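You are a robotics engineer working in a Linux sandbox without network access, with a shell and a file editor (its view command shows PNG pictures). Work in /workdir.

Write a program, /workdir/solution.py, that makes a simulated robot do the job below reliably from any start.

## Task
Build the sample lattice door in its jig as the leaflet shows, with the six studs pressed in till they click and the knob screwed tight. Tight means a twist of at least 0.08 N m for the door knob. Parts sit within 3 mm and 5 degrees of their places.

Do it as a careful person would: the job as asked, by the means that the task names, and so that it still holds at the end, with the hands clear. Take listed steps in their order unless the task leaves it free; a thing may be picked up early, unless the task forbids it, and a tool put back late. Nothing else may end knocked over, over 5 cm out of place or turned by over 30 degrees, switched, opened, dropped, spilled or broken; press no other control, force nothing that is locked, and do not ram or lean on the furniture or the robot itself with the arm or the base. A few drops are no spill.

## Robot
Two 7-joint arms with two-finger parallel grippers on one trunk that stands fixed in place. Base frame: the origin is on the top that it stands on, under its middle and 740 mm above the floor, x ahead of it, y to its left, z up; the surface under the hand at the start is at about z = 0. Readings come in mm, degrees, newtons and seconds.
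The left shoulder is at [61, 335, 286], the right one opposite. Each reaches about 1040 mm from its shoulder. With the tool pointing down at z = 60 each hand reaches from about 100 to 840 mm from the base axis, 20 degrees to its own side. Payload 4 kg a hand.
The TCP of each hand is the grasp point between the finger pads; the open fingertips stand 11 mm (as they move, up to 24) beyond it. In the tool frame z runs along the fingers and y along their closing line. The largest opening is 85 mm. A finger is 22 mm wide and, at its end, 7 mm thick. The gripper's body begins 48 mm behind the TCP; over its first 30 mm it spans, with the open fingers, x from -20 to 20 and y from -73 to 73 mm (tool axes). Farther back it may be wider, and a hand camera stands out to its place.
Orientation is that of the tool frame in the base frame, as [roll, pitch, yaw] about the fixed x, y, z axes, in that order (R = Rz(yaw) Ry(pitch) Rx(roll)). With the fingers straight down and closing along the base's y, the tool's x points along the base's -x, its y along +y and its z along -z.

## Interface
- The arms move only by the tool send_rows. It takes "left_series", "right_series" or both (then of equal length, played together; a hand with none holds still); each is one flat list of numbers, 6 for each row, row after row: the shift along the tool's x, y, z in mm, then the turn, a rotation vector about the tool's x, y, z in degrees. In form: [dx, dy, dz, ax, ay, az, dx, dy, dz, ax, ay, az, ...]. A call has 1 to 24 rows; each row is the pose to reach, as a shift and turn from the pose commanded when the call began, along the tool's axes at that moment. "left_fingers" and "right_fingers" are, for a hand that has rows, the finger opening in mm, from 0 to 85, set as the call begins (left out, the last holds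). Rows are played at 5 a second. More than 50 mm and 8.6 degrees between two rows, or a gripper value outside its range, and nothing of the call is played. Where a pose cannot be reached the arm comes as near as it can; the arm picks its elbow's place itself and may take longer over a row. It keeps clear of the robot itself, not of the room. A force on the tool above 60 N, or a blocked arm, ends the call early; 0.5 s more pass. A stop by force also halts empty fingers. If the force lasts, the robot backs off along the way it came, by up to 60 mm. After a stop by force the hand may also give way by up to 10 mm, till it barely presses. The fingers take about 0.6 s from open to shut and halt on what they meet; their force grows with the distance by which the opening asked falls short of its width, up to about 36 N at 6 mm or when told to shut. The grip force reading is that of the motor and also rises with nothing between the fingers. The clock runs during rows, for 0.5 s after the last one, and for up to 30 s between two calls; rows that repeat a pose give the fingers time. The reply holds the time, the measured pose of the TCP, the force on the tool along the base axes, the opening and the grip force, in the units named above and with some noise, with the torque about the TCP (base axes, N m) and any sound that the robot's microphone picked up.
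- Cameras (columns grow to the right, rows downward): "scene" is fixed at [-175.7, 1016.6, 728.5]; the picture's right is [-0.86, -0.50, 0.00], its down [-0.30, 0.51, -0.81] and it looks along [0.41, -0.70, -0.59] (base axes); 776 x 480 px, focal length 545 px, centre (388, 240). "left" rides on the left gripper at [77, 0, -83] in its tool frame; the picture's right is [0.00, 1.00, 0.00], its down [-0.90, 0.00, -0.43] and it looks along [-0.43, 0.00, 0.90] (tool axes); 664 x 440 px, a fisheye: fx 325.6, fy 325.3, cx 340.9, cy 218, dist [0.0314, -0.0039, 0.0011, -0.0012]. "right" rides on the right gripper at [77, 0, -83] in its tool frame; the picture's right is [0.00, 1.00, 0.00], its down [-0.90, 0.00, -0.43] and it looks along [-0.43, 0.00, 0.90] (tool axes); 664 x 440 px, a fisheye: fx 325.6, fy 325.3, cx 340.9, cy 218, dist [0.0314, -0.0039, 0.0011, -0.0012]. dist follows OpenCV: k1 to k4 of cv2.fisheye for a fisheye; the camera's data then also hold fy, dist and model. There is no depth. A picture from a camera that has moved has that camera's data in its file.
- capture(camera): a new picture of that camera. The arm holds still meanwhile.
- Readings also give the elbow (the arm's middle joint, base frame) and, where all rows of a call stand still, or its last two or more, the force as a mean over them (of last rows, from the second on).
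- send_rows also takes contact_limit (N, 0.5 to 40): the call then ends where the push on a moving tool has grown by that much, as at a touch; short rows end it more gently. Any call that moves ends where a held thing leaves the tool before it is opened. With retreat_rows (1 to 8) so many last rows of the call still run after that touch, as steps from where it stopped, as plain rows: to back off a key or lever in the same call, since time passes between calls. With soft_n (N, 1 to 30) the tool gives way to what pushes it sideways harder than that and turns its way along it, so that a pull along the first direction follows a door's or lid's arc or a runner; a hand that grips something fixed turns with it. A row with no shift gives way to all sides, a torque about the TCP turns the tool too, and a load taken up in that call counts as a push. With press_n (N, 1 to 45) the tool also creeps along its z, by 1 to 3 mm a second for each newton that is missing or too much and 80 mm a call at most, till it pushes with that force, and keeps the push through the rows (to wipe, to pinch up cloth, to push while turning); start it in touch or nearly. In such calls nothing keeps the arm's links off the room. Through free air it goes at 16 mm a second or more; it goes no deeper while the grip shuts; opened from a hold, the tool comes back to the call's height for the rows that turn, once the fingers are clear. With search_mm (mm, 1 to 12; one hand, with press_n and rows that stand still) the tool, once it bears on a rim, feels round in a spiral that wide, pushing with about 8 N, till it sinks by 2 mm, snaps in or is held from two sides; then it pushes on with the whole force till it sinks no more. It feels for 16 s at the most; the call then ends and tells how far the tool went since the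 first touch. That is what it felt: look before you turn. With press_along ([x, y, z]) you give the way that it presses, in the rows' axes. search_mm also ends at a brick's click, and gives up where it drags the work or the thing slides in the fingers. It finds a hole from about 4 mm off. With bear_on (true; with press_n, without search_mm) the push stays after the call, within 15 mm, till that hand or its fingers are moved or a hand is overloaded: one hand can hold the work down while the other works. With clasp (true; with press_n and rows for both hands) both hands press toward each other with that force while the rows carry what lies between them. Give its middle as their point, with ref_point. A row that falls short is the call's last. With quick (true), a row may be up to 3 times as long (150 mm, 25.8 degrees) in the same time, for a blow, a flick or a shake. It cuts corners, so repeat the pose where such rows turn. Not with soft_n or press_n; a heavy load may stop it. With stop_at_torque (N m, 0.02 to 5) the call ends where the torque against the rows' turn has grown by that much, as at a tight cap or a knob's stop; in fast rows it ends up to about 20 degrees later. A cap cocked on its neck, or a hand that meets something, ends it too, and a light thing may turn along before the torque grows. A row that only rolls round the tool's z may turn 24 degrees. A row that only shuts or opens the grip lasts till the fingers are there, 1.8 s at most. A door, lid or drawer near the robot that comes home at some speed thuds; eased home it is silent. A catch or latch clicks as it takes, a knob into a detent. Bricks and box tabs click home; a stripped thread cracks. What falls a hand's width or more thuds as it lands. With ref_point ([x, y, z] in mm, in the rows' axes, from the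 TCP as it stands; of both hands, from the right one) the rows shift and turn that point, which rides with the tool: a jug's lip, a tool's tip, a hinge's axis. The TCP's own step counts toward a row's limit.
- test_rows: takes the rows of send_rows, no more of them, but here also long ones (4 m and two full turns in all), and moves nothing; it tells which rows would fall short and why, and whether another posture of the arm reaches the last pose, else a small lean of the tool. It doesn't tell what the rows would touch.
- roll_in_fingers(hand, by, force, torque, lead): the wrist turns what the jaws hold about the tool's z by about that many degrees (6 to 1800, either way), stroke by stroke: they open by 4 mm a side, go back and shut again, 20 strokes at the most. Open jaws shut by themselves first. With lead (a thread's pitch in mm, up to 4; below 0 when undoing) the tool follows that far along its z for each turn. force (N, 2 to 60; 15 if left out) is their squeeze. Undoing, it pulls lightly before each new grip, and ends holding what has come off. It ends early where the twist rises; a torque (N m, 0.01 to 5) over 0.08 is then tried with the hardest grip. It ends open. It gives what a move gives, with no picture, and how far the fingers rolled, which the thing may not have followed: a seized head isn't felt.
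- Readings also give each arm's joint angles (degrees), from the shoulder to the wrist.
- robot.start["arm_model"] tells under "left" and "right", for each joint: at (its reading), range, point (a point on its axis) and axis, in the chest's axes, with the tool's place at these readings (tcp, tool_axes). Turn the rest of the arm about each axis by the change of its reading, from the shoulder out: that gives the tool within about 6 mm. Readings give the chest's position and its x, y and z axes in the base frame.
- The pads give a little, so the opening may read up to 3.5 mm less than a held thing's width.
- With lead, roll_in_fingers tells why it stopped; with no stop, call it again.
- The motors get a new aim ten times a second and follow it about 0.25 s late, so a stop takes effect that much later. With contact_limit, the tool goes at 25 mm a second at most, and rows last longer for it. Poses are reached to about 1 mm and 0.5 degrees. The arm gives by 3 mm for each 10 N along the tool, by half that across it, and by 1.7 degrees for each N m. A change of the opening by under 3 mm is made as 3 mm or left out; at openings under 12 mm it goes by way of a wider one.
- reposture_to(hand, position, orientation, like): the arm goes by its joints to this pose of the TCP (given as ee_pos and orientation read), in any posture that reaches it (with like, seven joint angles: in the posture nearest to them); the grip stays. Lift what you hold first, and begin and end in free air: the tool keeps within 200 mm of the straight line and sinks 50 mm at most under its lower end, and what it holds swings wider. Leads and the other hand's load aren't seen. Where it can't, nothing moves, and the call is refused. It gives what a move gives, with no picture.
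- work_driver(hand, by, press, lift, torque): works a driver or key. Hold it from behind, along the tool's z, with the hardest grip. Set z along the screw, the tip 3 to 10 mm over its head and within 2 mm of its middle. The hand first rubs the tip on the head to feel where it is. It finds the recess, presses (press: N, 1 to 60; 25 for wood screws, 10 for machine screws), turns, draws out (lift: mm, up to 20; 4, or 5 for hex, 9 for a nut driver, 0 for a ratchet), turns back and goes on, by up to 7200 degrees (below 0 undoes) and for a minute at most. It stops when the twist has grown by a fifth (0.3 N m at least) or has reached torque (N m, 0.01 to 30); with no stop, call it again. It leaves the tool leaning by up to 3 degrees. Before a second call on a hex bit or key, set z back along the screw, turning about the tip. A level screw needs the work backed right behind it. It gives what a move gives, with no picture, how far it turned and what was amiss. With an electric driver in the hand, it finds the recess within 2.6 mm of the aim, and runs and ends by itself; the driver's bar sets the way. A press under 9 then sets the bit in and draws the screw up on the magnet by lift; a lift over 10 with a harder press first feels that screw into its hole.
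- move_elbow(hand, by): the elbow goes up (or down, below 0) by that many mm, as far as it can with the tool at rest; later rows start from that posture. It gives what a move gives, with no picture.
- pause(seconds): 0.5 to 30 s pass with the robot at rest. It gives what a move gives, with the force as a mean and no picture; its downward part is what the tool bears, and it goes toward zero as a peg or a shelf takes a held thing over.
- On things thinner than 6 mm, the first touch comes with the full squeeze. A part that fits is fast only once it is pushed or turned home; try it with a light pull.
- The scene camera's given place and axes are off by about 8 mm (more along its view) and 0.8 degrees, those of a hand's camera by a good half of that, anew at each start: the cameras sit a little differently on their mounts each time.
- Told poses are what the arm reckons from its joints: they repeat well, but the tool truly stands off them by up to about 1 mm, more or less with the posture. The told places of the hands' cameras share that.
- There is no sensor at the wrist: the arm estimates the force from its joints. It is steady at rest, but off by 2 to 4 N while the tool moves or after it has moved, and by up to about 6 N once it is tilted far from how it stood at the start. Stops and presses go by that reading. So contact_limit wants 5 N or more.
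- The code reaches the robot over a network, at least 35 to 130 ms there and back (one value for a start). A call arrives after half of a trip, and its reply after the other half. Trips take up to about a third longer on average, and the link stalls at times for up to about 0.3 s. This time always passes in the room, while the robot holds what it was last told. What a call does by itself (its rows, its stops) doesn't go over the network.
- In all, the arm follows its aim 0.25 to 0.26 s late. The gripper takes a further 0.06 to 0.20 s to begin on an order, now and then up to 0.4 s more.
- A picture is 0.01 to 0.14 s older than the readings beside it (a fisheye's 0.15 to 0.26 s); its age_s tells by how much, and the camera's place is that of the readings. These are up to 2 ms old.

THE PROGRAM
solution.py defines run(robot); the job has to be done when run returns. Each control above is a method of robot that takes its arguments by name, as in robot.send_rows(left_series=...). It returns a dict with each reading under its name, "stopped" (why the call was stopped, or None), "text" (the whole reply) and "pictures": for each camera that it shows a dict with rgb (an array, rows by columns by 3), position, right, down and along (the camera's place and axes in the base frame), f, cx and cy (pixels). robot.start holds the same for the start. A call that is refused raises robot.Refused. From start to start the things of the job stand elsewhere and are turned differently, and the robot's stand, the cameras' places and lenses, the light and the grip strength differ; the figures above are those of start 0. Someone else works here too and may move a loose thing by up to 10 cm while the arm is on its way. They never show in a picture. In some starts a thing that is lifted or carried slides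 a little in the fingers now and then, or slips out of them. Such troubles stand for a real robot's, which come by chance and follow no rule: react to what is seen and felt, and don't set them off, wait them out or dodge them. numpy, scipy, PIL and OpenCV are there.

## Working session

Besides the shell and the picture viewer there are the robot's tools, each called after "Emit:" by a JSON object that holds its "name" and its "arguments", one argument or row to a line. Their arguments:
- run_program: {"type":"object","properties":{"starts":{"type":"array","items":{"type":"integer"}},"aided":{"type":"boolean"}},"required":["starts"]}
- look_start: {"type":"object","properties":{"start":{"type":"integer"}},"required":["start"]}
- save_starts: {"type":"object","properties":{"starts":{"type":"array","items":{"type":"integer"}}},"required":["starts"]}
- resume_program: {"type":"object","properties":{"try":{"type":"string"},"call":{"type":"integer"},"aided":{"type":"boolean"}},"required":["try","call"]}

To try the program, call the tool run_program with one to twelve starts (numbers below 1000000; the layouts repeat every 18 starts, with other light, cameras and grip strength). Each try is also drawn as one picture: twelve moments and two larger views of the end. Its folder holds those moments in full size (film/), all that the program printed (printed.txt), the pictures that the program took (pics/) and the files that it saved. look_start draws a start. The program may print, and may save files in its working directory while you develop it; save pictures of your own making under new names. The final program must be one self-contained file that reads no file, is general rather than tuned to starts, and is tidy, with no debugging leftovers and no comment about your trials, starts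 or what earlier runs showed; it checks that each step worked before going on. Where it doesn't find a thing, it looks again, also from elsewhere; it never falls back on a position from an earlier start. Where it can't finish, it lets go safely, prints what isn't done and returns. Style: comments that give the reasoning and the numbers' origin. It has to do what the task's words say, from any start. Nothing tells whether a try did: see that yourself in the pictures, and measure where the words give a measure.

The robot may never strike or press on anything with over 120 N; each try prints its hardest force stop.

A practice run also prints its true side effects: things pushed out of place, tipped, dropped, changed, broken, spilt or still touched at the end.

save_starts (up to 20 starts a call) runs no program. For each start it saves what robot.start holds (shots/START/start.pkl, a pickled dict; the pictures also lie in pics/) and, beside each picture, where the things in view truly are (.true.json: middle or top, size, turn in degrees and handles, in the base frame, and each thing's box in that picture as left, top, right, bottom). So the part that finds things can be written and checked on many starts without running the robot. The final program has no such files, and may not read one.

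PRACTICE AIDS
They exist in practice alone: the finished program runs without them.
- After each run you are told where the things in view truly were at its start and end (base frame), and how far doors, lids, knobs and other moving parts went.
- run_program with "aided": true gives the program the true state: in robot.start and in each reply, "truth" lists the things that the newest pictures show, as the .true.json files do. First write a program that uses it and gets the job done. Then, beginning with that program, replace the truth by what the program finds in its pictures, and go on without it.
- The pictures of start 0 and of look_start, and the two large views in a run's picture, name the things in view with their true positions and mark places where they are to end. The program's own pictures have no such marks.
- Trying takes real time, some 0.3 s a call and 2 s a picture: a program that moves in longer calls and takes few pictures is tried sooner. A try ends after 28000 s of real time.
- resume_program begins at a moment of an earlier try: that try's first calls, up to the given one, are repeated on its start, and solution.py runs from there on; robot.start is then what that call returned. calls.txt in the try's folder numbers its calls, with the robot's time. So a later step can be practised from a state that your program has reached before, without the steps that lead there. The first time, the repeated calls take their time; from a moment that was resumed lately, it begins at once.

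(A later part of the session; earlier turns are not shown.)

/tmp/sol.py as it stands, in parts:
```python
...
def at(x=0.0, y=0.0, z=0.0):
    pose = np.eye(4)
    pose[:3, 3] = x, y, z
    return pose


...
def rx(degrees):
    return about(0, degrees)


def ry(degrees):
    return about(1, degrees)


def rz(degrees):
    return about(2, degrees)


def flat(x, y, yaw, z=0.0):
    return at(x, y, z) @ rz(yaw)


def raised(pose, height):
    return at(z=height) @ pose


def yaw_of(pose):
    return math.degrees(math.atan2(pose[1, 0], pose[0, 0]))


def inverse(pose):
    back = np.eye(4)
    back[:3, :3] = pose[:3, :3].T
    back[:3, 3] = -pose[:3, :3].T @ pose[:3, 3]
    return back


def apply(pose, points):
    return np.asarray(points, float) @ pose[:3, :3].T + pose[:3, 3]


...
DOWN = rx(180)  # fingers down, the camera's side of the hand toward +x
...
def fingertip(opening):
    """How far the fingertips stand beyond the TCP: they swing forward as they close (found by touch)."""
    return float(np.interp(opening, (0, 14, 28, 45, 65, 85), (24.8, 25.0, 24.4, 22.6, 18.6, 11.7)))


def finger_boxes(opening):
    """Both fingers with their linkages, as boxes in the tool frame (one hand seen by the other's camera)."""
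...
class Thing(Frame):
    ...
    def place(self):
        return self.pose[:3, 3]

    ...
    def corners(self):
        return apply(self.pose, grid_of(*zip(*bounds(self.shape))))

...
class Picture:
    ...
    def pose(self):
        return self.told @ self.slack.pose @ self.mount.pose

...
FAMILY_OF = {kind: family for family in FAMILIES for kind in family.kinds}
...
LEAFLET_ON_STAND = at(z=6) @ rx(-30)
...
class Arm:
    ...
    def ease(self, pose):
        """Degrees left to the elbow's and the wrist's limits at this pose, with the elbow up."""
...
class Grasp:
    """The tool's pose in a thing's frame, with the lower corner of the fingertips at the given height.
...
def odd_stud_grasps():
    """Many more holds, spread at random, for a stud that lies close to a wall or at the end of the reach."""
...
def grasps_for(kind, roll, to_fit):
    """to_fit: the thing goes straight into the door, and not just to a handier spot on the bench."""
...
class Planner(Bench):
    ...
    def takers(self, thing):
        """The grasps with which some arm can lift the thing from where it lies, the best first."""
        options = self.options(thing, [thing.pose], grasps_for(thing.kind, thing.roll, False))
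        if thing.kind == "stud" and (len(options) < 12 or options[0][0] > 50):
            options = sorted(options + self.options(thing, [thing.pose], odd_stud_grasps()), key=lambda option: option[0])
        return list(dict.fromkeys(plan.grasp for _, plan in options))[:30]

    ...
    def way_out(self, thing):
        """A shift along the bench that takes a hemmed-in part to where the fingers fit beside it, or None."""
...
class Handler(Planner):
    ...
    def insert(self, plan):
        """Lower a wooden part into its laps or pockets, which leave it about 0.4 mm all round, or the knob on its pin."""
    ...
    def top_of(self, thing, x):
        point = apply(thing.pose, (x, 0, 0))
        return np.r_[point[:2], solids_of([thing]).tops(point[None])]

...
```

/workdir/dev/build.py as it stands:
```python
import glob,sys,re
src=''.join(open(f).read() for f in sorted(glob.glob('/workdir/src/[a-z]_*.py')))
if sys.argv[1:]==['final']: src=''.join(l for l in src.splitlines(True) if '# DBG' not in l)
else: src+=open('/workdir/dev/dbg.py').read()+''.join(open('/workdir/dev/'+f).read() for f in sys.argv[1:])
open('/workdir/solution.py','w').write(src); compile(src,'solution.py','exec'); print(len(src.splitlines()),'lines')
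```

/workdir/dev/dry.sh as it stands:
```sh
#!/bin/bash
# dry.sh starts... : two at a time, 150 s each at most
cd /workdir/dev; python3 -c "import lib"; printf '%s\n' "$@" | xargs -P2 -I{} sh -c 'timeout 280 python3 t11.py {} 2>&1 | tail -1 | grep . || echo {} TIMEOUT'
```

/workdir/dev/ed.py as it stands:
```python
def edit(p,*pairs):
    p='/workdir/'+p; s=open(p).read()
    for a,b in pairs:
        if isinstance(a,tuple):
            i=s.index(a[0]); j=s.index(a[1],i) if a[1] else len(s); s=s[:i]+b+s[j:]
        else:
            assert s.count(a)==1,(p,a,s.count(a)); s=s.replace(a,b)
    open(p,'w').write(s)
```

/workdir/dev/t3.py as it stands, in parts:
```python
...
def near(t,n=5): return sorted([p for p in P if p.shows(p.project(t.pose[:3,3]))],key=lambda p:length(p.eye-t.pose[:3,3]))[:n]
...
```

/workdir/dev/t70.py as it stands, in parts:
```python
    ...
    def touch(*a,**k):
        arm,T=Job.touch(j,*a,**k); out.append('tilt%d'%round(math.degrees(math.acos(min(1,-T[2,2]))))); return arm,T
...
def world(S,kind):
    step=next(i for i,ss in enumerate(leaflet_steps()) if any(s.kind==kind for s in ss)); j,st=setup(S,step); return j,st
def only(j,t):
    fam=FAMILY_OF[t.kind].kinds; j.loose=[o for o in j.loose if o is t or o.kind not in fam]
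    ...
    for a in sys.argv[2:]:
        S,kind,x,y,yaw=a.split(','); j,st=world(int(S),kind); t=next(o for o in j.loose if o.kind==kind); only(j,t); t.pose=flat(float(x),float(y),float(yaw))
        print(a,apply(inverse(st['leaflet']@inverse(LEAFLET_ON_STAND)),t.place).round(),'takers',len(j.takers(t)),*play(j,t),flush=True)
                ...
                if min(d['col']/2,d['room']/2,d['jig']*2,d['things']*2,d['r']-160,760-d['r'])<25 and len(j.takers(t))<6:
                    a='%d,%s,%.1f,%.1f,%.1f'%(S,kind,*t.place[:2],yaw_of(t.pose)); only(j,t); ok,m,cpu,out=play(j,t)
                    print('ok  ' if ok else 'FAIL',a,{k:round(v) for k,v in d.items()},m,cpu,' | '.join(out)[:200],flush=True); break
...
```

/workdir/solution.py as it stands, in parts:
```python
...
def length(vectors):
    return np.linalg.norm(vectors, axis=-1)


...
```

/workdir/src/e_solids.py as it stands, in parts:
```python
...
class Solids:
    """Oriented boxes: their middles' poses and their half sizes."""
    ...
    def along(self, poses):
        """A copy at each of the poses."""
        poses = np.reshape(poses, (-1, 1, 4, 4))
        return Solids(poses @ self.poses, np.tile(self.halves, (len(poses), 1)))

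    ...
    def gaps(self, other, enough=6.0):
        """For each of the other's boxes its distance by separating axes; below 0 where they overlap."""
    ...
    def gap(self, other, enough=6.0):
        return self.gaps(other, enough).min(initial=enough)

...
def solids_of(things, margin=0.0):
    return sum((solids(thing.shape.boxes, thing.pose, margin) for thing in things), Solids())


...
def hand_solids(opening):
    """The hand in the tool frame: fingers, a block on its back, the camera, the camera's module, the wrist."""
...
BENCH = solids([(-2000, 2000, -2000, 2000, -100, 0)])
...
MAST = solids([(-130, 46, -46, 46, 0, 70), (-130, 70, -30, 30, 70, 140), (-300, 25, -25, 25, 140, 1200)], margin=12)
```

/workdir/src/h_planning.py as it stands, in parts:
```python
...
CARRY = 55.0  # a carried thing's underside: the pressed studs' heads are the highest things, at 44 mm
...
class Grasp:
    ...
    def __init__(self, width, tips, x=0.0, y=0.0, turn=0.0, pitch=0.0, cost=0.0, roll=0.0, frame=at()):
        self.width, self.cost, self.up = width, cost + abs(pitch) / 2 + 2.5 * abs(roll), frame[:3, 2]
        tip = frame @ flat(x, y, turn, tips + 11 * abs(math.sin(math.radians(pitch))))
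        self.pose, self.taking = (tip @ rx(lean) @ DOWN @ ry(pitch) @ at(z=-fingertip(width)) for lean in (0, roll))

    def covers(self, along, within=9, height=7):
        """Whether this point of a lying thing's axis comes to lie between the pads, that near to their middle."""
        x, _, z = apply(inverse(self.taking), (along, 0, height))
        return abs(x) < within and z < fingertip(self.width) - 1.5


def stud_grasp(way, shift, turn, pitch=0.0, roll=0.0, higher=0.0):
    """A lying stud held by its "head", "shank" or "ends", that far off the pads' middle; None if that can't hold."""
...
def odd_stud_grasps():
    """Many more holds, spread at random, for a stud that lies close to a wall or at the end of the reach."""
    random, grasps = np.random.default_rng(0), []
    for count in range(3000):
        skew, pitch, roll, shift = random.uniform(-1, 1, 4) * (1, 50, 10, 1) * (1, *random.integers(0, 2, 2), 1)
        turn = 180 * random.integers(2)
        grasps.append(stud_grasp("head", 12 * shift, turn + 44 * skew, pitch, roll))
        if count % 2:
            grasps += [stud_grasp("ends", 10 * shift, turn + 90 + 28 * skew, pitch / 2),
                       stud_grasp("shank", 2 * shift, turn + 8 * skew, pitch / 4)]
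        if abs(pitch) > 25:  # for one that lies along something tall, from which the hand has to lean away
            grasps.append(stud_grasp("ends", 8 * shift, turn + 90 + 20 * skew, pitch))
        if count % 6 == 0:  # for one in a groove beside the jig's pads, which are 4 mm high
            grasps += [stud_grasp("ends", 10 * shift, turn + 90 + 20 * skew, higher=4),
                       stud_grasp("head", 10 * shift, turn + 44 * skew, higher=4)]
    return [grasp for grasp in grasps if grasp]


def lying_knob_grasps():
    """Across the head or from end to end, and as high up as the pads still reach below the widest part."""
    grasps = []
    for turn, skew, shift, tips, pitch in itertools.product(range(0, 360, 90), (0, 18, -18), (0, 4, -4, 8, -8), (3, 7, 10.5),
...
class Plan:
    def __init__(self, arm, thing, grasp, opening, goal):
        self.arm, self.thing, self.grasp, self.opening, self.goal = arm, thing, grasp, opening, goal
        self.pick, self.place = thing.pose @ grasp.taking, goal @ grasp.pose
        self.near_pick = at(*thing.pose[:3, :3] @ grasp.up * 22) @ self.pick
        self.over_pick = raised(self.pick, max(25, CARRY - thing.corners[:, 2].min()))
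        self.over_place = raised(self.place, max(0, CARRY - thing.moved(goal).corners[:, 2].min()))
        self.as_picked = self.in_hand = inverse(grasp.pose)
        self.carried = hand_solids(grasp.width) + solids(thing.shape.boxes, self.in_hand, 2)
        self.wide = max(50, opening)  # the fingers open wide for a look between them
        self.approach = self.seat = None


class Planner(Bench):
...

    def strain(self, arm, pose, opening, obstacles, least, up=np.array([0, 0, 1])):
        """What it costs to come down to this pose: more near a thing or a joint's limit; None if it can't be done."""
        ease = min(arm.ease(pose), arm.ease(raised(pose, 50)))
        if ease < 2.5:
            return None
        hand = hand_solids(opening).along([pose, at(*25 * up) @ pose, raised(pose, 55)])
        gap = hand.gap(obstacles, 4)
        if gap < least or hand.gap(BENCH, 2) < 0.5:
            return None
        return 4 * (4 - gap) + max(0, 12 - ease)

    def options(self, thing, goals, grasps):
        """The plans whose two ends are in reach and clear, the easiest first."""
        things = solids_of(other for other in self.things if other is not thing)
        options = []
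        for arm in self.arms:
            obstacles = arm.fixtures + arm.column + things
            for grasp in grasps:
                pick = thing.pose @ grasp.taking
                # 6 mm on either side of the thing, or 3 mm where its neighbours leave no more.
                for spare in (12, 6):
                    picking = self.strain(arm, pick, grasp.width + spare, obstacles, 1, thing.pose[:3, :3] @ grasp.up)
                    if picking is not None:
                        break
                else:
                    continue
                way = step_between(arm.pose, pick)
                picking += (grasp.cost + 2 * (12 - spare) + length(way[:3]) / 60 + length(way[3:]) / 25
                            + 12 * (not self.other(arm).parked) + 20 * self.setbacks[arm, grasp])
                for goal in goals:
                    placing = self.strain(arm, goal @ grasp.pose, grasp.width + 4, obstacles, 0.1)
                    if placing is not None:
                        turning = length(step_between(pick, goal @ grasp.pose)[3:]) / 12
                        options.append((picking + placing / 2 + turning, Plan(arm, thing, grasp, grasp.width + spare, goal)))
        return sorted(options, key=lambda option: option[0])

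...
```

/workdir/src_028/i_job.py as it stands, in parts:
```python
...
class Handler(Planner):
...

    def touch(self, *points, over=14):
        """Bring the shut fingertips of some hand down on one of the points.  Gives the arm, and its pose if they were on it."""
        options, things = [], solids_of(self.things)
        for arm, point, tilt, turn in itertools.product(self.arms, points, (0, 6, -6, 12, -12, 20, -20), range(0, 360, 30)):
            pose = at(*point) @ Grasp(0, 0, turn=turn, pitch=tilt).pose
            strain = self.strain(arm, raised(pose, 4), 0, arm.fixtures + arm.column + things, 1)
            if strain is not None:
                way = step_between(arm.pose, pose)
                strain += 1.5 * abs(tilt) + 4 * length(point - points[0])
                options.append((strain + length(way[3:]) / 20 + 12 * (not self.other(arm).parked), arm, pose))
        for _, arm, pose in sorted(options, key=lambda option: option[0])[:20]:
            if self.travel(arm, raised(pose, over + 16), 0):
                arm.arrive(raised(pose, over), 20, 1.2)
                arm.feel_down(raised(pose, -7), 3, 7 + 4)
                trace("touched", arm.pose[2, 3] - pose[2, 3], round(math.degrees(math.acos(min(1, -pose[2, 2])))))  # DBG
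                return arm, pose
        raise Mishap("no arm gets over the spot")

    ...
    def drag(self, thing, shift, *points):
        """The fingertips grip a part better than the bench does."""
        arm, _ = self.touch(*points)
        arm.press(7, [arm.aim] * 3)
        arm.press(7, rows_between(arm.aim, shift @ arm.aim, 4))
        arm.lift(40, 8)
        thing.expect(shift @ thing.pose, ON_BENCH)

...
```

View /workdir/pics/p.png

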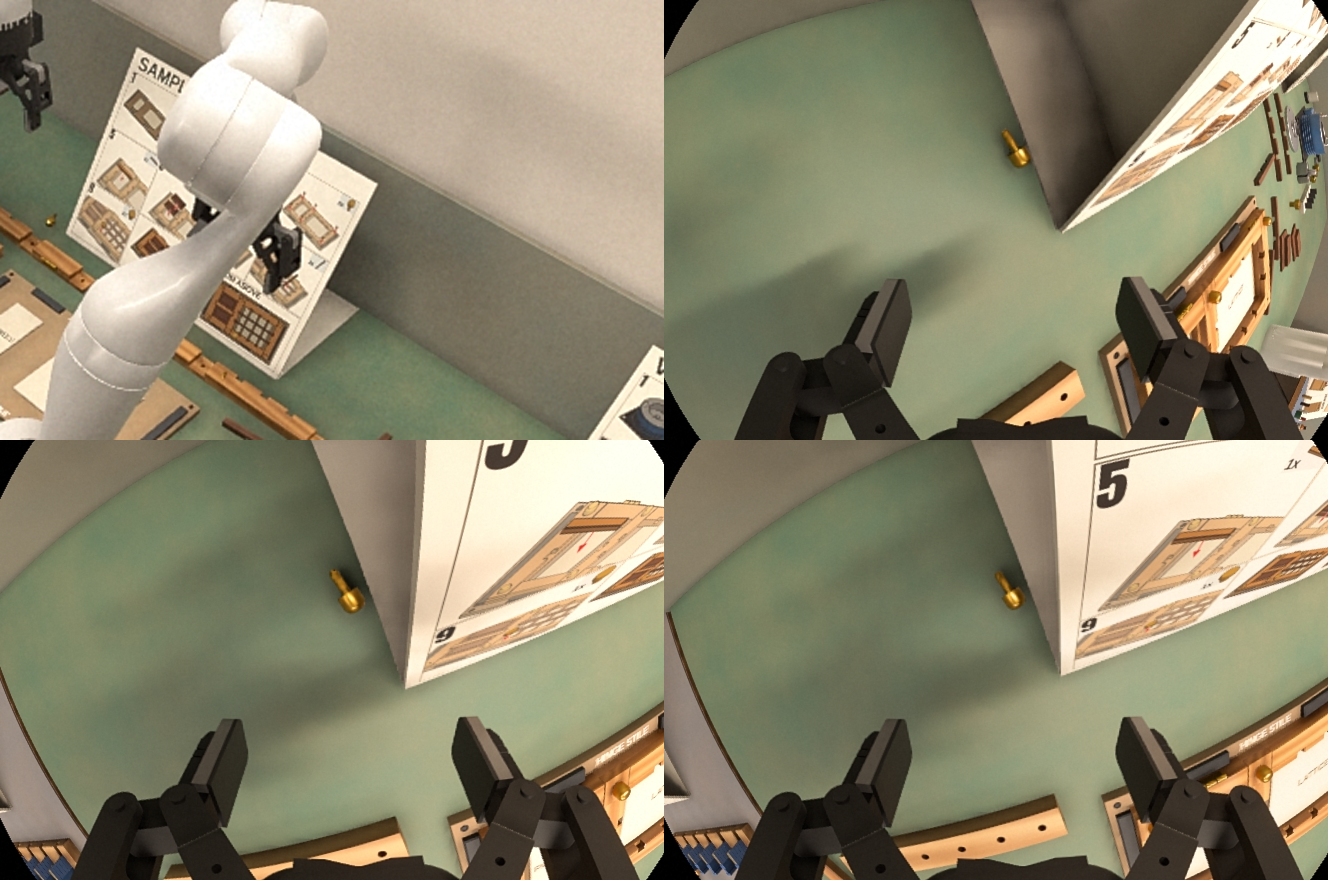

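```bash
cd /workdir/dev; cat > t71.py <<'E'
from t70 import *
j,st=world(3,'stud'); t=next(o for o in j.loose if o.kind=='stud'); only(j,t); t.pose=flat(612,126,185)
arm=j.arms[0]; ob=arm.fixtures+arm.column+solids_of(o for o in j.things if o is not t)
R=[]
for g in odd_stud_grasps()+grasps_for('stud',0,False):
    P=t.pose@g.taking; h=hand_solids(g.width+6).along([P,raised(P,25),raised(P,55)]); gs=h.gaps(ob,4); i=gs.argmin()
    one=Solids(ob.poses[i],ob.halves[i]); k=one.gaps(h,4).argmin()
    R.append((gs[i],i,divmod(k,len(h.poses)//3),g.width,P[:3,2].round(2),P[:3,0].round(2),round(arm.ease(P)),round(h.gap(BENCH,2),1)))
for r in sorted(R,key=lambda r:-r[0])[:25]: print(r)
print(len(MAST.poses),len(odd_stud_grasps())); print(finger_boxes(33).reshape(-1,6))
E
python3 t71.py
```

```text
(np.float64(-2.266947901541613), np.int64(4), (np.int64(2), np.int64(2)), 27, array([-0.1, -0.7, -0.7]), array([ 0.1,  0.7, -0.7]), 50, np.float64(-2.1))
(np.float64(-2.5308327547150213), np.int64(4), (np.int64(2), np.int64(2)), 27, array([-0.1, -0.5, -0.9]), array([ 0.1,  0.9, -0.5]), 37, np.float64(1.8))
(np.float64(-2.7920451653650105), np.int64(4), (np.int64(2), np.int64(0)), 27, array([-0.1, -0.7, -0.7]), array([-0.1, -0.7,  0.7]), 51, np.float64(1.7))
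(np.float64(-3.416790726018945), np.int64(4), (np.int64(2), np.int64(2)), 27, array([-0. , -0.7, -0.8]), array([ 0. ,  0.8, -0.7]), 41, np.float64(1.7))
(np.float64(-3.4242688037328435), np.int64(4), (np.int64(2), np.int64(2)), 27, array([-0. , -0.6, -0.8]), array([ 0. ,  0.8, -0.6]), 40, np.float64(1.8))
(np.float64(-3.437681968623224), np.int64(4), (np.int64(2), np.int64(2)), 27, array([-0. , -0.5, -0.9]), array([ 0.1,  0.9, -0.5]), 37, np.float64(1.8))
(np.float64(-3.5906969735892176), np.int64(4), (np.int64(2), np.int64(2)), 27, array([-0. , -0.7, -0.7]), array([ 0. ,  0.7, -0.7]), 42, np.float64(1.7))
(np.float64(-4.019104902763445), np.int64(4), (np.int64(2), np.int64(2)), 27, array([ 0. , -0.5, -0.9]), array([-0.1,  0.9, -0.5]), 30, np.float64(1.8))
(np.float64(-4.052633970221919), np.int64(4), (np.int64(2), np.int64(2)), 27, array([ 0.1, -0.7, -0.7]), array([-0.1,  0.7, -0.7]), 38, np.float64(1.7))
(np.float64(-4.064928831018847), np.int64(4), (np.int64(2), np.int64(2)), 27, array([ 0. , -0.5, -0.8]), array([-0.1,  0.8, -0.5]), 31, np.float64(1.8))
(np.float64(-4.077339221278152), np.int64(4), (np.int64(2), np.int64(2)), 27, array([ 0.1, -0.5, -0.8]), array([-0.1,  0.8, -0.5]), 28, np.float64(1.8))
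(np.float64(-4.084864561814413), np.int64(4), (np.int64(2), np.int64(2)), 27, array([ 0. , -0.7, -0.8]), array([-0. ,  0.8, -0.7]), 37, np.float64(1.7))
(np.float64(-4.2779749203948825), np.int64(4), (np.int64(2), np.int64(2)), 27, array([ 0.1, -0.6, -0.8]), array([-0.1,  0.8, -0.6]), 31, np.float64(1.8))
(np.float64(-4.83736773723237), np.int64(4), (np.int64(2), np.int64(2)), 27, array([ 0.1, -0.5, -0.8]), array([-0.1,  0.8, -0.5]), 27, np.float64(1.8))
(np.float64(-4.890346880943682), np.int64(4), (np.int64(2), np.int64(2)), 27, array([ 0.1, -0.7, -0.7]), array([-0.1,  0.7, -0.8]), 38, np.float64(-3.7))
(np.float64(-5.122922250502512), np.int64(4), (np.int64(2), np.int64(0)), 27, array([ 0.1, -0.7, -0.7]), array([ 0.2, -0.7,  0.7]), 32, np.float64(1.7))
(np.float64(-5.177100424261667), np.int64(4), (np.int64(2), np.int64(2)), 27, array([ 0.1, -0.7, -0.7]), array([-0.1,  0.7, -0.7]), 37, np.float64(1.7))
(np.float64(-5.350051082773206), np.int64(4), (np.int64(2), np.int64(0)), 27, array([ 0.2, -0.7, -0.7]), array([ 0.2, -0.7,  0.7]), 30, np.float64(1.7))
(np.float64(-5.606154497147287), np.int64(4), (np.int64(2), np.int64(0)), 27, array([ 0.2, -0.7, -0.7]), array([ 0.2, -0.7,  0.7]), 31, np.float64(1.7))
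(np.float64(-5.988615895488465), np.int64(4), (np.int64(2), np.int64(2)), 27, array([ 0.1, -0.6, -0.8]), array([-0.2,  0.8, -0.6]), 24, np.float64(1.8))
(np.float64(-7.7878217051001), np.int64(4), (np.int64(1), np.int64(10)), 27, array([-0. , -0.5, -0.9]), array([ 0.1,  0.9, -0.5]), 35, np.float64(1.8))
(np.float64(-9.89038492129896), np.int64(4), (np.int64(0), np.int64(10)), 27, array([-0. , -0.7, -0.8]), array([-0. , -0.8,  0.7]), 40, np.float64(1.7))
(np.float64(-13.093282400490551), np.int64(4), (np.int64(0), np.int64(10)), 27, array([ 0.1, -0.6, -0.8]), array([ 0.1, -0.8,  0.6]), 31, np.float64(1.7))
(np.float64(-13.791705077451525), np.int64(4), (np.int64(0), np.int64(10)), 27, array([ 0. , -0.4, -0.9]), array([-0.1,  0.9, -0.4]), 27, np.float64(1.8))
(np.float64(-13.855103825755918), np.int64(4), (np.int64(0), np.int64(10)), 27, array([ 0.1, -0.6, -0.8]), array([ 0.1, -0.8,  0.6]), 29, np.float64(1.7))
3 3927
[[ -11.    11.    16.5   23.5  -14.1   23.9]
 [  -8.     8.    22.5   30.   -14.1   14.9]
 [ -14.    14.    16.5   44.5  -32.1   -9.1]
 [ -20.    20.    18.5   30.5  -60.   -16.1]
 [ -19.    19.    28.5   68.7  -72.   -32.1]
 [ -38.    38.     0.    40.  -100.   -72. ]
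 [ -11.    11.   -16.5  -23.5  -14.1   23.9]
 [  -8.     8.   -22.5  -30.   -14.1   14.9]
 [ -14.    14.   -16.5  -44.5  -32.1   -9.1]
 [ -20.    20.   -18.5  -30.5  -60.   -16.1]
 [ -19.    19.   -28.5  -68.7  -72.   -32.1]
 [ -38.    38.    -0.   -40.  -100.   -72. ]]
```

```bash
cd /workdir; python3 - <<'E'
import sys; sys.path.insert(0,'/workdir/dev')
from ed import edit
edit('src/h_planning.py',
('''        if abs(pitch) > 25:  # for one that lies along something tall, from which the hand has to lean away
            grasps.append(stud_grasp("ends", 8 * shift, turn + 90 + 20 * skew, pitch))
''','''        if abs(pitch) > 25:  # for one beside something tall, from which the hand has to lean away
            leaning = stud_grasp("ends", 8 * shift, turn + 90 + 28 * skew, pitch), stud_grasp("head", 10 * shift, turn + 44 * skew, pitch)
            grasps += [grasp.from_aside() for grasp in leaning if grasp]
'''),
('''        self.pose, self.taking = (tip @ rx(lean) @ DOWN @ ry(pitch) @ at(z=-fingertip(width)) for lean in (0, roll))
''','''        self.pose, self.taking = (tip @ rx(lean) @ DOWN @ ry(pitch) @ at(z=-fingertip(width)) for lean in (0, roll))
        self.aside = np.zeros(3)

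    def from_aside(self):
        """Have the hand come in along its fingers and not from straight above, to get under an overhang."""
        self.up, self.cost = -self.pose[:3, 2], self.cost + 15
        self.aside = self.up * (30, 30, 0)
        return self
'''),
('''        self.over_pick = raised(self.pick, max(25, CARRY - thing.corners[:, 2].min()))
''','''        self.over_pick = raised(at(*thing.pose[:3, :3] @ grasp.aside) @ self.pick, max(25, CARRY - thing.corners[:, 2].min()))
'''),
('''least, up=np.array([0, 0, 1])):''','''least, up=np.array([0, 0, 1]), aside=(0, 0, 0)):'''),
('''at(*25 * up) @ pose, raised(pose, 55)])''','''at(*25 * up) @ pose, raised(at(*aside) @ pose, 55)])'''),
('''                pick = thing.pose @ grasp.taking
''','''                pick, way_in = thing.pose @ grasp.taking, (grasp.up, grasp.aside) @ thing.pose[:3, :3].T
'''),
('''obstacles, 1, thing.pose[:3, :3] @ grasp.up)''','''obstacles, 1, *way_in)'''))
E
cd dev; python3 -c "import lib"; (timeout 250 python3 t70.py one 8,stud,96.1,47.0,103.4 3,stud,590,124,150 3,stud,570,122,-170 3,stud,612,130,90 3,stud,612,130,-90 > /tmp/mc1.txt 2>&1 &) ; timeout 250 python3 t70.py one 3,stud,612,126,167 3,stud,612,126,-167 3,stud,612,126,180 3,stud,612,126,120 3,stud,612,126,-135; sleep 5; cat /tmp/mc1.txt
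```

```text
3,stud,612,126,167 [-225.   70.   -1.] takers 0 False 3 47 ['[no arm gets over the spot]', '[no arm gets over the spot]', '[no arm gets over the spot]']
3,stud,612,126,-167 [-225.   70.   -1.] takers 0 False 3 46 ['[no arm gets over the spot]', '[no arm gets over the spot]', '[no arm gets over the spot]']
3,stud,612,126,180 [-225.   70.   -1.] takers 0 False 3 44 ['[no arm gets over the spot]', '[no arm gets over the spot]', '[no arm gets over the spot]']
3,stud,612,126,120 [-225.   70.   -1.] takers 6 True 2 20 ['stud*:l w15 t32', 'stud:l w13 t18']
3,stud,612,126,-135 [-225.   70.   -1.] takers 0 False 3 40 ['[no arm gets over the spot]', '[no arm gets over the spot]', '[no arm gets over the spot]']
8,stud,96.1,47.0,103.4 [-138. -448.   -0.] takers 7 True 2 20 ['stud*:l w27 t30', 'stud:l w13 t18']
3,stud,590,124,150 [-223.   48.   -1.] takers 0 False 3 48 ['[no arm gets over the spot]', '[no arm gets over the spot]', '[no arm gets over the spot]']
3,stud,570,122,-170 [-221.   28.   -1.] takers 0 True 3 40 ['tilt20', 'drag [-20.  -0.]', 'stud*:l w27 t23', 'stud:l w13 t18']
3,stud,612,130,90 [-229.   70.   -1.] takers 30 True 1 1 ['stud:l w13 t30']
3,stud,612,130,-90 [-229.   70.   -1.] takers 4 True 2 17 ['stud*:l w13 t34', 'stud:l w13 t18']
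```

```bash
cd /workdir/dev; cat > t71.py <<'E'
from t70 import *
j,st=world(3,'stud'); t=next(o for o in j.loose if o.kind=='stud'); only(j,t); t.pose=flat(612,126,185)
arm=j.arms[0]; ob=arm.fixtures+arm.column+solids_of(o for o in j.things if o is not t)
R=[]
for g in odd_stud_grasps():
    if not g.aside.any(): continue
    P=t.pose@g.taking; up,aside=(g.up,g.aside)@t.pose[:3,:3].T; h=hand_solids(g.width+6).along([P,at(*25*up)@P,raised(at(*aside)@P,55)]); gs=h.gaps(ob,4); i=gs.argmin()
    one=Solids(ob.poses[i],ob.halves[i]); k=one.gaps(h,4).argmin()
    R.append((round(float(gs[i]),1),int(i),tuple(map(int,divmod(k,len(h.poses)//3))),g.width,P[:3,2].round(2),P[:3,0].round(2),apply(inverse(g.taking),(0,0,7)),round(arm.ease(P)),round(h.gap(BENCH,2),1)))
for r in sorted(R,key=lambda r:-r[0])[:25]: print(*r)
print(len(R),len(odd_stud_grasps()))
E
python3 t71.py
```

```text
4.0 0 (0, 0) 27 [ 0.1 -0.7 -0.7] [-0.1  0.7 -0.7] [ 5.2 -2.1 22.1] 38 1.7
4.0 0 (0, 0) 27 [ 0.  -0.7 -0.7] [-0.1  0.7 -0.7] [ 6.9 -2.1 20.5] 37 1.7
4.0 0 (0, 0) 27 [ 0.  -0.7 -0.8] [-0.   0.8 -0.7] [ 5.2 -2.1 21.9] 38 1.7
3.8 4 (0, 7) 27 [ 0.1 -0.6 -0.8] [-0.1  0.8 -0.6] [ 4.9 -2.1 22. ] 30 1.8
3.7 5 (0, 2) 27 [ 0.  -0.5 -0.8] [-0.   0.8 -0.5] [ 4.5 -2.1 21.8] 32 1.8
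3.5 5 (0, 2) 27 [ 0.1 -0.7 -0.7] [-0.1  0.7 -0.8] [ 6.7 -2.1 20.7] 37 -3.7
1.1 4 (0, 10) 27 [ 0.  -0.5 -0.9] [-0.1  0.9 -0.5] [ 4.1 -2.1 21.9] 30 1.8
0.5 4 (0, 7) 27 [ 0.1 -0.5 -0.8] [-0.1  0.8 -0.5] [ 3.9 -2.1 22.2] 27 1.8
0.2 4 (0, 10) 27 [-0.1 -0.5 -0.9] [ 0.1  0.8 -0.5] [ 4.6 -2.  21.6] 41 1.8
-1.7 4 (0, 7) 27 [ 0.1 -0.5 -0.8] [-0.2  0.8 -0.5] [ 4.8 -2.1 21.5] 26 1.8
-2.2 4 (0, 10) 27 [ 0.2 -0.7 -0.7] [ 0.2 -0.7  0.7] [-6.5  2.1 20.8] 30 1.7
-7.2 4 (0, 7) 27 [ 0.2 -0.6 -0.8] [-0.3  0.8 -0.6] [ 6.5 -2.  20.7] 21 1.8
-7.5 4 (0, 10) 27 [-0.1 -0.5 -0.9] [ 0.1  0.9 -0.5] [ 5.6 -2.1 20.8] 37 1.8
-13.0 4 (0, 10) 27 [ 0.1 -0.6 -0.8] [ 0.1 -0.8  0.6] [-5.   2.1 22. ] 30 1.7
-13.7 4 (0, 10) 27 [ 0.2 -0.6 -0.8] [ 0.2 -0.7  0.6] [-7.2  2.1 20.2] 27 1.7
-14.2 4 (0, 10) 27 [ 0.1 -0.6 -0.8] [ 0.2 -0.8  0.6] [-6.6  2.1 20.7] 28 1.7
-16.8 4 (0, 9) 14.147679480968533 [ 0.8 -0.1 -0.7] [-0.7  0.  -0.8] [ 3.2  0.6 25.2] 22 -3.0
-17.0 4 (0, 4) 14.624880707004863 [ 0.7 -0.1 -0.7] [ 0.7 -0.1  0.7] [-3.5 -1.1 24.7] 20 1.5
-17.2 4 (0, 6) 14.371205239405423 [ 0.7 -0.1 -0.7] [ 0.7 -0.1  0.7] [-2.7 -0.9 25.4] 22 1.5
-17.5 4 (0, 9) 14.590214371023425 [ 0.7 -0.1 -0.7] [-0.7  0.1 -0.7] [ 4.4  1.1 23.7] 21 0.7
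-17.7 4 (0, 6) 14.380602018548942 [ 0.7 -0.1 -0.7] [ 0.7 -0.1  0.7] [-3.9 -0.9 24.2] 21 1.5
-18.4 4 (0, 7) 14.803158161045967 [ 0.7 -0.2 -0.7] [-0.6  0.2 -0.8] [ 3.5  1.3 24.9] 19 -2.4
-18.9 4 (0, 7) 15.14510769983179 [ 0.7 -0.2 -0.7] [-0.7  0.2 -0.7] [ 4.6  1.7 23.3] 21 1.5
-19.1 4 (0, 10) 27 [-0.  -0.6 -0.8] [-0.  -0.8  0.6] [-6.4  2.1 20.8] 38 1.7
-20.0 4 (0, 4) 14.810025033071096 [ 0.7 -0.2 -0.7] [ 0.7 -0.2  0.7] [-1.7 -1.3 26.1] 21 1.5
207 4049
```

```bash
cd /workdir; python3 - <<'E'
import sys; sys.path.insert(0,'/workdir/dev')
from ed import edit
edit('src/h_planning.py',
('''        if abs(pitch) > 25:  # for one beside something tall, from which the hand has to lean away
            leaning = stud_grasp("ends", 8 * shift, turn + 90 + 28 * skew, pitch), stud_grasp("head", 10 * shift, turn + 44 * skew, pitch)
            grasps += [grasp.from_aside() for grasp in leaning if grasp]
''',''),
('''                       stud_grasp("head", 10 * shift, turn + 44 * skew, higher=4)]
    return [grasp for grasp in grasps if grasp]
''','''                       stud_grasp("head", 10 * shift, turn + 44 * skew, higher=4)]
    # For one beside something tall, from which the hand has to lean away.  Only the pads' lower corner reaches down
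    # to it then, and that lies 8 mm off their middle.
    leaning = [stud_grasp("ends" if 50 < turn % 180 < 130 else "head", -math.copysign(8, pitch), turn, pitch)
               for turn in range(0, 360, 10) for pitch in (28, -28, 36, -36, 44, -44)]
    return [grasp for grasp in grasps if grasp] + [grasp.from_aside() for grasp in leaning if grasp]
'''),
('''        self.up, self.cost = -self.pose[:3, 2], self.cost + 15
        self.aside = self.up * (30, 30, 0)
''','''        self.aside, self.cost = self.pose[:3, 2] / self.pose[2, 2] * (22, 22, 0), self.cost + 15
'''),
('''        self.near_pick = at(*thing.pose[:3, :3] @ grasp.up * 22) @ self.pick
''','''        self.near_pick = at(*thing.pose[:3, :3] @ (22 * grasp.up + grasp.aside)) @ self.pick
'''),
('''least, up=np.array([0, 0, 1]), aside=(0, 0, 0)):''','''least, aside=(0, 0, 0), up=np.array([0, 0, 1])):'''),
('''at(*25 * up) @ pose, raised(at(*aside) @ pose, 55)])''','''at(*25 * up + aside) @ pose, raised(at(*aside) @ pose, 55)])'''),
('''(grasp.up, grasp.aside) @ thing.pose''','''(grasp.aside, grasp.up) @ thing.pose'''),
('''grasp.width + 4, obstacles, 0.1)''','''grasp.width + 4, obstacles, 0.1, goal[:3, :3] @ grasp.aside)'''))
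E
cd dev; python3 - <<'E'
from lib import *
for s in (1,-1):
  for p in (28,-28,44):
    for way,turn in (('ends',90),('ends',60),('head',0),('head',180),('head',40),('head',50)):
        g=stud_grasp(way,s*math.copysign(8,p),turn,p); print(s,p,way,turn,g and apply(inverse(g.taking),(0 if way=='ends' else 4,0,7)),g and round(fingertip(g.width),1))
G=[g for g in odd_stud_grasps() if g.aside.any()]; print(len(G),G[:1] and (G[0].aside,G[0].pose[:3,2]))
E
```

```text
1 28 ends 90 [-6.8  2.1 20.2] 24.4
1 28 ends 60 None None
1 28 head 0 [-6.8  0.  20.8] 25.0
1 28 head 180 [-6.8  0.  20.8] 25.0
1 28 head 40 None None
1 28 head 50 None None
1 -28 ends 90 [ 6.8  2.1 20.2] 24.4
1 -28 ends 60 None None
1 -28 head 0 [ 6.8  0.  20.8] 25.0
1 -28 head 180 [ 6.8  0.  20.8] 25.0
1 -28 head 40 None None
1 -28 head 50 None None
1 44 ends 90 [-7.1  2.1 20.3] 24.4
1 44 ends 60 None None
1 44 head 0 [-7.1 -0.  20.8] 25.0
1 44 head 180 [-7.1 -0.  20.8] 25.0
1 44 head 40 None None
1 44 head 50 None None
-1 28 ends 90 None None
-1 28 ends 60 None None
-1 28 head 0 None None
-1 28 head 180 None None
-1 28 head 40 None None
-1 28 head 50 None None
-1 -28 ends 90 None None
-1 -28 ends 60 None None
-1 -28 head 0 None None
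-1 -28 head 180 None None
-1 -28 head 40 None None
-1 -28 head 50 None None
-1 44 ends 90 None None
-1 44 ends 60 None None
-1 44 head 0 None None
-1 44 head 180 None None
-1 44 head 40 None None
-1 44 head 50 None None
0 []
```

```bash
cd /workdir; python3 - <<'E'
import sys; sys.path.insert(0,'/workdir/dev')
from ed import edit
edit('src/h_planning.py',
('''-math.copysign(8, pitch), turn, pitch)
               for turn in range(0, 360, 10) for''','''math.copysign(8, pitch), turn, pitch)
               for turn in range(0, 360, 5) for'''))
E
cd dev; python3 - <<'E'
from lib import *
G=[g for g in odd_stud_grasps() if g.aside.any()]; print(len(G),G[:1] and (G[0].aside,G[0].pose[:3,2]))
print(sorted({(round(math.degrees(math.atan2(*g.aside[1::-1])))) for g in G}))
E
(timeout 250 python3 t70.py one 8,stud,96.1,47.0,103.4 3,stud,590,124,150 3,stud,570,122,-170 3,stud,612,130,90 3,stud,612,130,-90 > /tmp/mc1.txt 2>&1 &) ; timeout 250 python3 t70.py one 3,stud,612,126,167 3,stud,612,126,-167 3,stud,612,126,180 3,stud,612,126,120 3,stud,612,126,-135; sleep 5; cat /tmp/mc1.txt
```

```text
224 (array([-11.7,   0. ,   0. ]), array([ 0.5, -0. , -0.9]))
[-180, -175, -170, -165, -160, -155, -145, -115, -110, -105, -100, -95, -90, -85, -80, -35, -25, -20, -15, -10, -5, 0, 5, 10, 15, 20, 25, 35, 80, 85, 90, 95, 100, 105, 110, 115, 145, 155, 160, 165, 170, 175, 180]
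3,stud,612,126,167 [-225.   70.   -1.] takers 4 True 2 15 ['stud*:l w27 t36', 'stud:l w13 t18']
3,stud,612,126,-167 [-225.   70.   -1.] takers 6 True 2 18 ['stud*:l w27 t36', 'stud:l w13 t18']
3,stud,612,126,180 [-225.   70.   -1.] takers 9 True 2 19 ['stud*:l w27 t36', 'stud:l w13 t18']
3,stud,612,126,120 [-225.   70.   -1.] takers 6 True 2 17 ['stud*:l w14 t44', 'stud:l w13 t18']
3,stud,612,126,-135 [-225.   70.   -1.] takers 0 False 3 40 ['[no arm gets over the spot]', '[no arm gets over the spot]', '[no arm gets over the spot]']
8,stud,96.1,47.0,103.4 [-138. -448.   -0.] takers 7 True 2 14 ['stud*:l w27 t36', 'stud:l w13 t18']
3,stud,590,124,150 [-223.   48.   -1.] takers 0 False 3 46 ['[no arm gets over the spot]', '[no arm gets over the spot]', '[no arm gets over the spot]']
3,stud,570,122,-170 [-221.   28.   -1.] takers 0 True 3 36 ['tilt20', 'drag [-20.  -0.]', 'stud*:l w27 t23', 'stud:l w13 t18']
3,stud,612,130,90 [-229.   70.   -1.] takers 30 True 1 0 ['stud:l w13 t30']
3,stud,612,130,-90 [-229.   70.   -1.] takers 9 True 2 13 ['stud*:l w13 t36', 'stud:l w13 t18']
```

```bash
cd /workdir/dev; cat > t72.py <<'E'
# Monte Carlo: any thing moved by up to 100 mm; is there a taker or a way to drag it?
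from t70 import *
rng=np.random.default_rng(int(sys.argv[1])); end=time.time()+float(sys.argv[2]); n=collections.Counter(); W={}
kinds=[k.replace('_',' ') for k in sys.argv[3].split(',')]
while time.time()<end:
    S=int(rng.integers(18)); kind=str(rng.choice(kinds)); j,st=world(S,kind); ts=[o for o in j.loose if o.kind in FAMILY_OF[kind].kinds]; t=ts[rng.integers(len(ts))]; P=t.pose
    for k in range(12):
        b=rng.uniform(0,2*math.pi); r=rng.uniform(30,100); t.pose=flat(P[0,3]+r*math.cos(b),P[1,3]+r*math.sin(b),yaw_of(P)+rng.uniform(-40,40),P[2,3]); d=near(j,t,st)
        x,y,_=apply(inverse(st['leaflet']@inverse(LEAFLET_ON_STAND)),t.corners).T; plate=((abs(x)<213)&(y>-3)).any()
        if d['col']>-6 and d['room']>0 and d['jig']>5 and d['things']>5 and not plate and apply(inverse(j.jig.pose),t.place)[1]>-370:
            n[kind]+=1
            if min(d['col']/2,d['room']/2,d['jig']*2,d['things']*2,d['r']-160,760-d['r'])<25 and not j.takers(t):
                a='%d,%s,%.1f,%.1f,%.1f'%(S,t.kind.replace(' ','_'),*t.place[:2],yaw_of(t.pose)); res='round'
                if isinstance(t.shape,Blocks):
                    sh=j.way_out(t); res='noway'
                    if sh is not None:
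                        try: j.touch(j.top_of(t,25*('stile' in t.kind))); res='drag'
                        except Mishap: res='notouch'
                print(res,a,{k:round(v) for k,v in d.items()},flush=True); break
print('samples',dict(n))
E
(timeout 200 python3 t72.py 1 130 stud,stud,knob > /tmp/mc1.txt 2>&1 &) ; timeout 200 python3 t72.py 2 135 hinge_stile,kick_rail,muntin,panel,long_bar,short_bar; cat /tmp/mc1.txt
```

```text
drag 5,muntin,95.8,1145.4,19.2 {'r': 816, 'col': 300, 'room': 26, 'jig': 300, 'things': 168}
notouch 13,panel,69.7,-248.5,-1.6 {'r': 82, 'col': -4, 'room': 111, 'jig': 259, 'things': 145}
drag 5,short_bar,-30.4,109.9,0.9 {'r': 238, 'col': 46, 'room': 86, 'jig': 300, 'things': 174}
drag 13,lock_stile,491.0,128.6,-91.3 {'r': 476, 'col': 300, 'room': 12, 'jig': 50, 'things': 62}
drag 9,hinge_stile,617.4,535.8,-79.7 {'r': 594, 'col': 300, 'room': 3, 'jig': 256, 'things': 150}
drag 4,muntin,450.7,564.6,20.6 {'r': 456, 'col': 300, 'room': 5, 'jig': 300, 'things': 71}
drag 3,muntin,480.8,464.5,18.2 {'r': 442, 'col': 300, 'room': 7, 'jig': 300, 'things': 78}
drag 14,muntin,336.4,469.9,-10.3 {'r': 310, 'col': 188, 'room': 8, 'jig': 300, 'things': 89}
noway 5,muntin,147.8,1114.7,3.7 {'r': 790, 'col': 300, 'room': 69, 'jig': 294, 'things': 116}
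notouch 16,muntin,121.7,274.5,54.1 {'r': 83, 'col': 16, 'room': 276, 'jig': 114, 'things': 218}
drag 0,short_bar,627.8,-150.6,-38.4 {'r': 595, 'col': 300, 'room': 16, 'jig': 150, 'things': 234}
notouch 2,long_bar,445.4,-86.8,89.9 {'r': 456, 'col': 300, 'room': 68, 'jig': 24, 'things': 7}
drag 5,muntin,164.1,1118.4,8.5 {'r': 795, 'col': 300, 'room': 61, 'jig': 293, 'things': 99}
drag 14,muntin,382.7,458.1,8.2 {'r': 347, 'col': 232, 'room': 22, 'jig': 300, 'things': 89}
notouch 9,panel,101.1,-402.7,28.9 {'r': 84, 'col': -3, 'room': 20, 'jig': 300, 'things': 127}
notouch 9,panel,118.5,-398.5,40.3 {'r': 90, 'col': 4, 'room': 14, 'jig': 300, 'things': 116}
samples {'kick rail': 120, 'muntin': 476, 'hinge stile': 29, 'short bar': 382, 'panel': 438, 'long bar': 317}
round 2,knob,363.9,-361.5,-76.3 {'r': 305, 'col': 220, 'room': 1, 'jig': 300, 'things': 300}
round 12,knob,83.3,24.9,47.5 {'r': 306, 'col': 8, 'room': 300, 'jig': 124, 'things': 300}
round 8,stud,338.3,483.1,171.6 {'r': 318, 'col': 220, 'room': 2, 'jig': 300, 'things': 113}
round 1,knob,83.4,7.1,-127.4 {'r': 324, 'col': 9, 'room': 256, 'jig': 172, 'things': 300}
samples {'stud': 344, 'knob': 182}
```

```bash
cd /workdir; python3 - <<'E'
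import sys; sys.path.insert(0,'/workdir/dev')
from ed import edit
edit('src/i_job.py',
('''    def touch(self, *points, over=14):
''','''    def touch(self, *points, over=14, steep=()):
'''),
('''(0, 6, -6, 12, -12, 20, -20), range(0, 360, 30)):
            pose = at(*point) @ Grasp(0, 0, turn=turn, pitch=tilt).pose
''','''(0, 6, -6, 12, -12, 20, -20, *steep), range(0, 360, 30)):
            # At a steep tilt the fingertips' edge is set just beyond the point, to rake the thing toward the hand.
            pose = at(*point) @ rz(turn) @ Grasp(0, 0, math.copysign(11, tilt) * (tilt in steep), pitch=tilt).pose
'''),
('''        arm, _ = self.touch(*points)
''','''        arm, _ = self.touch(*points, steep=(32, -32, 44, -44))
'''))
E
sed -i "s/S,kind,x,y,yaw=a.split(',');/S,kind,x,y,yaw=a.split(','); kind=kind.replace('_',' ');/" dev/t70.py
cd dev; python3 -c "import lib"; (timeout 200 python3 t70.py one 13,panel,69.7,-248.5,-1.6 16,muntin,121.7,274.5,54.1 9,panel,118.5,-398.5,40.3 2,long_bar,445.4,-86.8,89.9 12,knob,83.3,24.9,47.5 > /tmp/mc1.txt 2>&1 &) ; timeout 200 python3 t70.py one 3,stud,612,126,-135 3,stud,590,124,150 2,knob,363.9,-361.5,-76.3 8,stud,338.3,483.1,171.6; cat /tmp/mc1.txt
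```

```text
3,stud,612,126,-135 [-225.   70.   -1.] takers 0 False 3 26 ['[no arm gets over the spot]', '[no arm gets over the spot]', '[no arm gets over the spot]']
3,stud,590,124,150 [-223.   48.   -1.] takers 0 False 3 27 ['[no arm gets over the spot]', '[no arm gets over the spot]', '[no arm gets over the spot]']
2,knob,363.9,-361.5,-76.3 [ 577. -164.   -0.] takers 0 True 2 1 ['tilt0', 'drag [-14. -14.]', 'knob:r w24 t10']
8,stud,338.3,483.1,171.6 [-580. -217.   -1.] takers 0 True 3 10 ['tilt0', 'drag [20.  0.]', 'stud*:l w27 t4', 'stud:l w13 t18']
13,panel,69.7,-248.5,-1.6 [ 472. -454.   -1.] takers 0 True 2 2 ['tilt32', 'drag [ 1. 30.]', 'panel:l w29 t32']
16,muntin,121.7,274.5,54.1 [-261. -428.   -1.] takers 0 True 3 11 ['tilt32', 'drag [-24.  18.]', 'muntin*:l w16 t45', 'muntin:l w16 t10']
9,panel,118.5,-398.5,40.3 [ 556. -367.    1.] takers 0 True 2 2 ['tilt44', 'drag [-19.  23.]', 'panel:r w29 t45']
2,long_bar,445.4,-86.8,89.9 [302. -84.  -0.] takers 30 True 1 1 ['long bar:r w10 t0']
12,knob,83.3,24.9,47.5 [ 112. -455.    0.] takers 0 False 3 2 ['[no arm gets over the spot]', '[no arm gets over the spot]', '[no arm gets over the spot]']
```

```bash
cd /workdir; python3 - <<'E'
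import sys; sys.path.insert(0,'/workdir/dev')
from ed import edit
edit('src/i_job.py',
('''strain += 1.5 * abs(tilt) + 4 * length(point - points[0])''','''strain += 1.5 * abs(tilt) + 60 * (tilt in steep) + 4 * length(point - points[0])'''))
E
python3 dev/build.py final; diff runs/028_start72/solution.py solution.py; awk 'length>135' solution.py | wc -l; python3 -m pyflakes solution.py 2>&1 | head; bash dev/dry.sh 3 13
```

```text
2621 lines
1017c1017,1020
<     return (solids([(-210, 210, *sheet)], leaflet, 6) + solids(walls, jig, 12) + solids(neighbours, jig, 6)
---
>     # The leaflet leans back over a flat plate, so at its sides there is room for fingers under its edge.
>     return (solids([(-170, 170, *sheet), (-210, 210, 0, 6, -8, 297)], leaflet, 6)
>             + solids([(-210, 210, 0, 160, 0, 6)], leaflet @ inverse(LEAFLET_ON_STAND), 1.5)
>             + solids(walls, jig, 12) + solids(neighbours, jig, 6)
1632a1636,1641
>         self.aside = np.zeros(3)
> 
>     def from_aside(self):
>         """Have the hand come in along its fingers and not from straight above, to get under an overhang."""
>         self.aside, self.cost = self.pose[:3, 2] / self.pose[2, 2] * (22, 22, 0), self.cost + 15
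>         return self
1667c1676,1680
<     return [grasp for grasp in grasps if grasp]
---
>     # For one beside something tall, from which the hand has to lean away.  Only the pads' lower corner reaches down
>     # to it then, and that lies 8 mm off their middle.
>     leaning = [stud_grasp("ends" if 50 < turn % 180 < 130 else "head", math.copysign(8, pitch), turn, pitch)
>                for turn in range(0, 360, 5) for pitch in (28, -28, 36, -36, 44, -44)]
>     return [grasp for grasp in grasps if grasp] + [grasp.from_aside() for grasp in leaning if grasp]
1725,1726c1738,1739
<         self.near_pick = at(*thing.pose[:3, :3] @ grasp.up * 22) @ self.pick
<         self.over_pick = raised(self.pick, max(25, CARRY - thing.corners[:, 2].min()))
---
>         self.near_pick = at(*thing.pose[:3, :3] @ (22 * grasp.up + grasp.aside)) @ self.pick
>         self.over_pick = raised(at(*thing.pose[:3, :3] @ grasp.aside) @ self.pick, max(25, CARRY - thing.corners[:, 2].min()))
1740c1753
<     def strain(self, arm, pose, opening, obstacles, least, up=np.array([0, 0, 1])):
---
>     def strain(self, arm, pose, opening, obstacles, least, aside=(0, 0, 0), up=np.array([0, 0, 1])):
1745c1758
<         hand = hand_solids(opening).along([pose, at(*25 * up) @ pose, raised(pose, 55)])
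---
>         hand = hand_solids(opening).along([pose, at(*25 * up + aside) @ pose, raised(at(*aside) @ pose, 55)])
1758c1771
<                 pick = thing.pose @ grasp.taking
---
>                 pick, way_in = thing.pose @ grasp.taking, (grasp.aside, grasp.up) @ thing.pose[:3, :3].T
1761c1774
<                     picking = self.strain(arm, pick, grasp.width + spare, obstacles, 1, thing.pose[:3, :3] @ grasp.up)
---
>                     picking = self.strain(arm, pick, grasp.width + spare, obstacles, 1, *way_in)
1770c1783
<                     placing = self.strain(arm, goal @ grasp.pose, grasp.width + 4, obstacles, 0.1)
---
>                     placing = self.strain(arm, goal @ grasp.pose, grasp.width + 4, obstacles, 0.1, goal[:3, :3] @ grasp.aside)
2202c2215
<     def touch(self, *points, over=14):
---
>     def touch(self, *points, over=14, steep=()):
2205,2206c2218,2220
<         for arm, point, tilt, turn in itertools.product(self.arms, points, (0, 6, -6, 12, -12, 20, -20), range(0, 360, 30)):
<             pose = at(*point) @ Grasp(0, 0, turn=turn, pitch=tilt).pose
---
>         for arm, point, tilt, turn in itertools.product(self.arms, points, (0, 6, -6, 12, -12, 20, -20, *steep), range(0, 360, 30)):
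>             # At a steep tilt the fingertips' edge is set just beyond the point, to rake the thing toward the hand.
>             pose = at(*point) @ rz(turn) @ Grasp(0, 0, math.copysign(11, tilt) * (tilt in steep), pitch=tilt).pose
2210c2224
<                 strain += 1.5 * abs(tilt) + 4 * length(point - points[0])
---
>                 strain += 1.5 * abs(tilt) + 60 * (tilt in steep) + 4 * length(point - points[0])
2241c2255
<         arm, _ = self.touch(*points)
---
>         arm, _ = self.touch(*points, steep=(32, -32, 44, -44))
1
python3.13: No module named pyflakes
13 870 s 49 cpu 7 rep lo:r0/0 Pr0 Pr0 hi:l0/0 Pl0 Pl0 he:l0/10 Pl0 Pl0 lo:l0/10 Pl0 Pr0 ki:l0/10 Pl0 Pl6 st:l5/18 st:l5/18 st:l5/18 st*:l4/0 st:l5/18 st*:l5/24 st:l5/18 st*:l4/0 st:l5/18 Pl0 Pl0 Pl0 Pr6 Pr0 Pr0 mu:l0/32 Pl0 Pl0 pa:l0/0 Pl0 Pl0 pa:l0/20 Pl6 Pr0 lo:r0/0 Pr0 Pr0 lo:r0/0 Pr0 Pr0 sh:r0/0 Pr0 Pr0 sh:r0/0 Pr0 Pr0 sh:r0/10 Pr0 Pr0 kn:r0/0 Kr0 Pr0
3 820 s 53 cpu 9 rep lo:r0/0 Pl0 Pl0 hi:l0/0 Pl0 Pl0 he:l0/10 Pl0 Pl0 lo:l0/10 Pl0 Pl0 ki:l0/10 Pl0 Pl0 st:l5/18 st:l5/18 st:l2/30 st:l5/18 st*:l-2/1 st:l2/30 st*:l11/45 st:l5/18 Pl0 Pl0 Pl0 Pl0 Pl0 Pl0 mu:l0/0 Pl0 Pl0 pa:r0/10 Pr0 Pr0 pa:r0/20 Pr0 Pr0 lo:r0/0 Pr0 Pr0 lo:r0/0 Pr0 Pr0 sh:r0/0 Pr0 Pr0 sh:r0/10 Pr0 Pr0 sh:r0/20 Pr0 Pr0 kn:r0/10 Kl0 Pl0
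```

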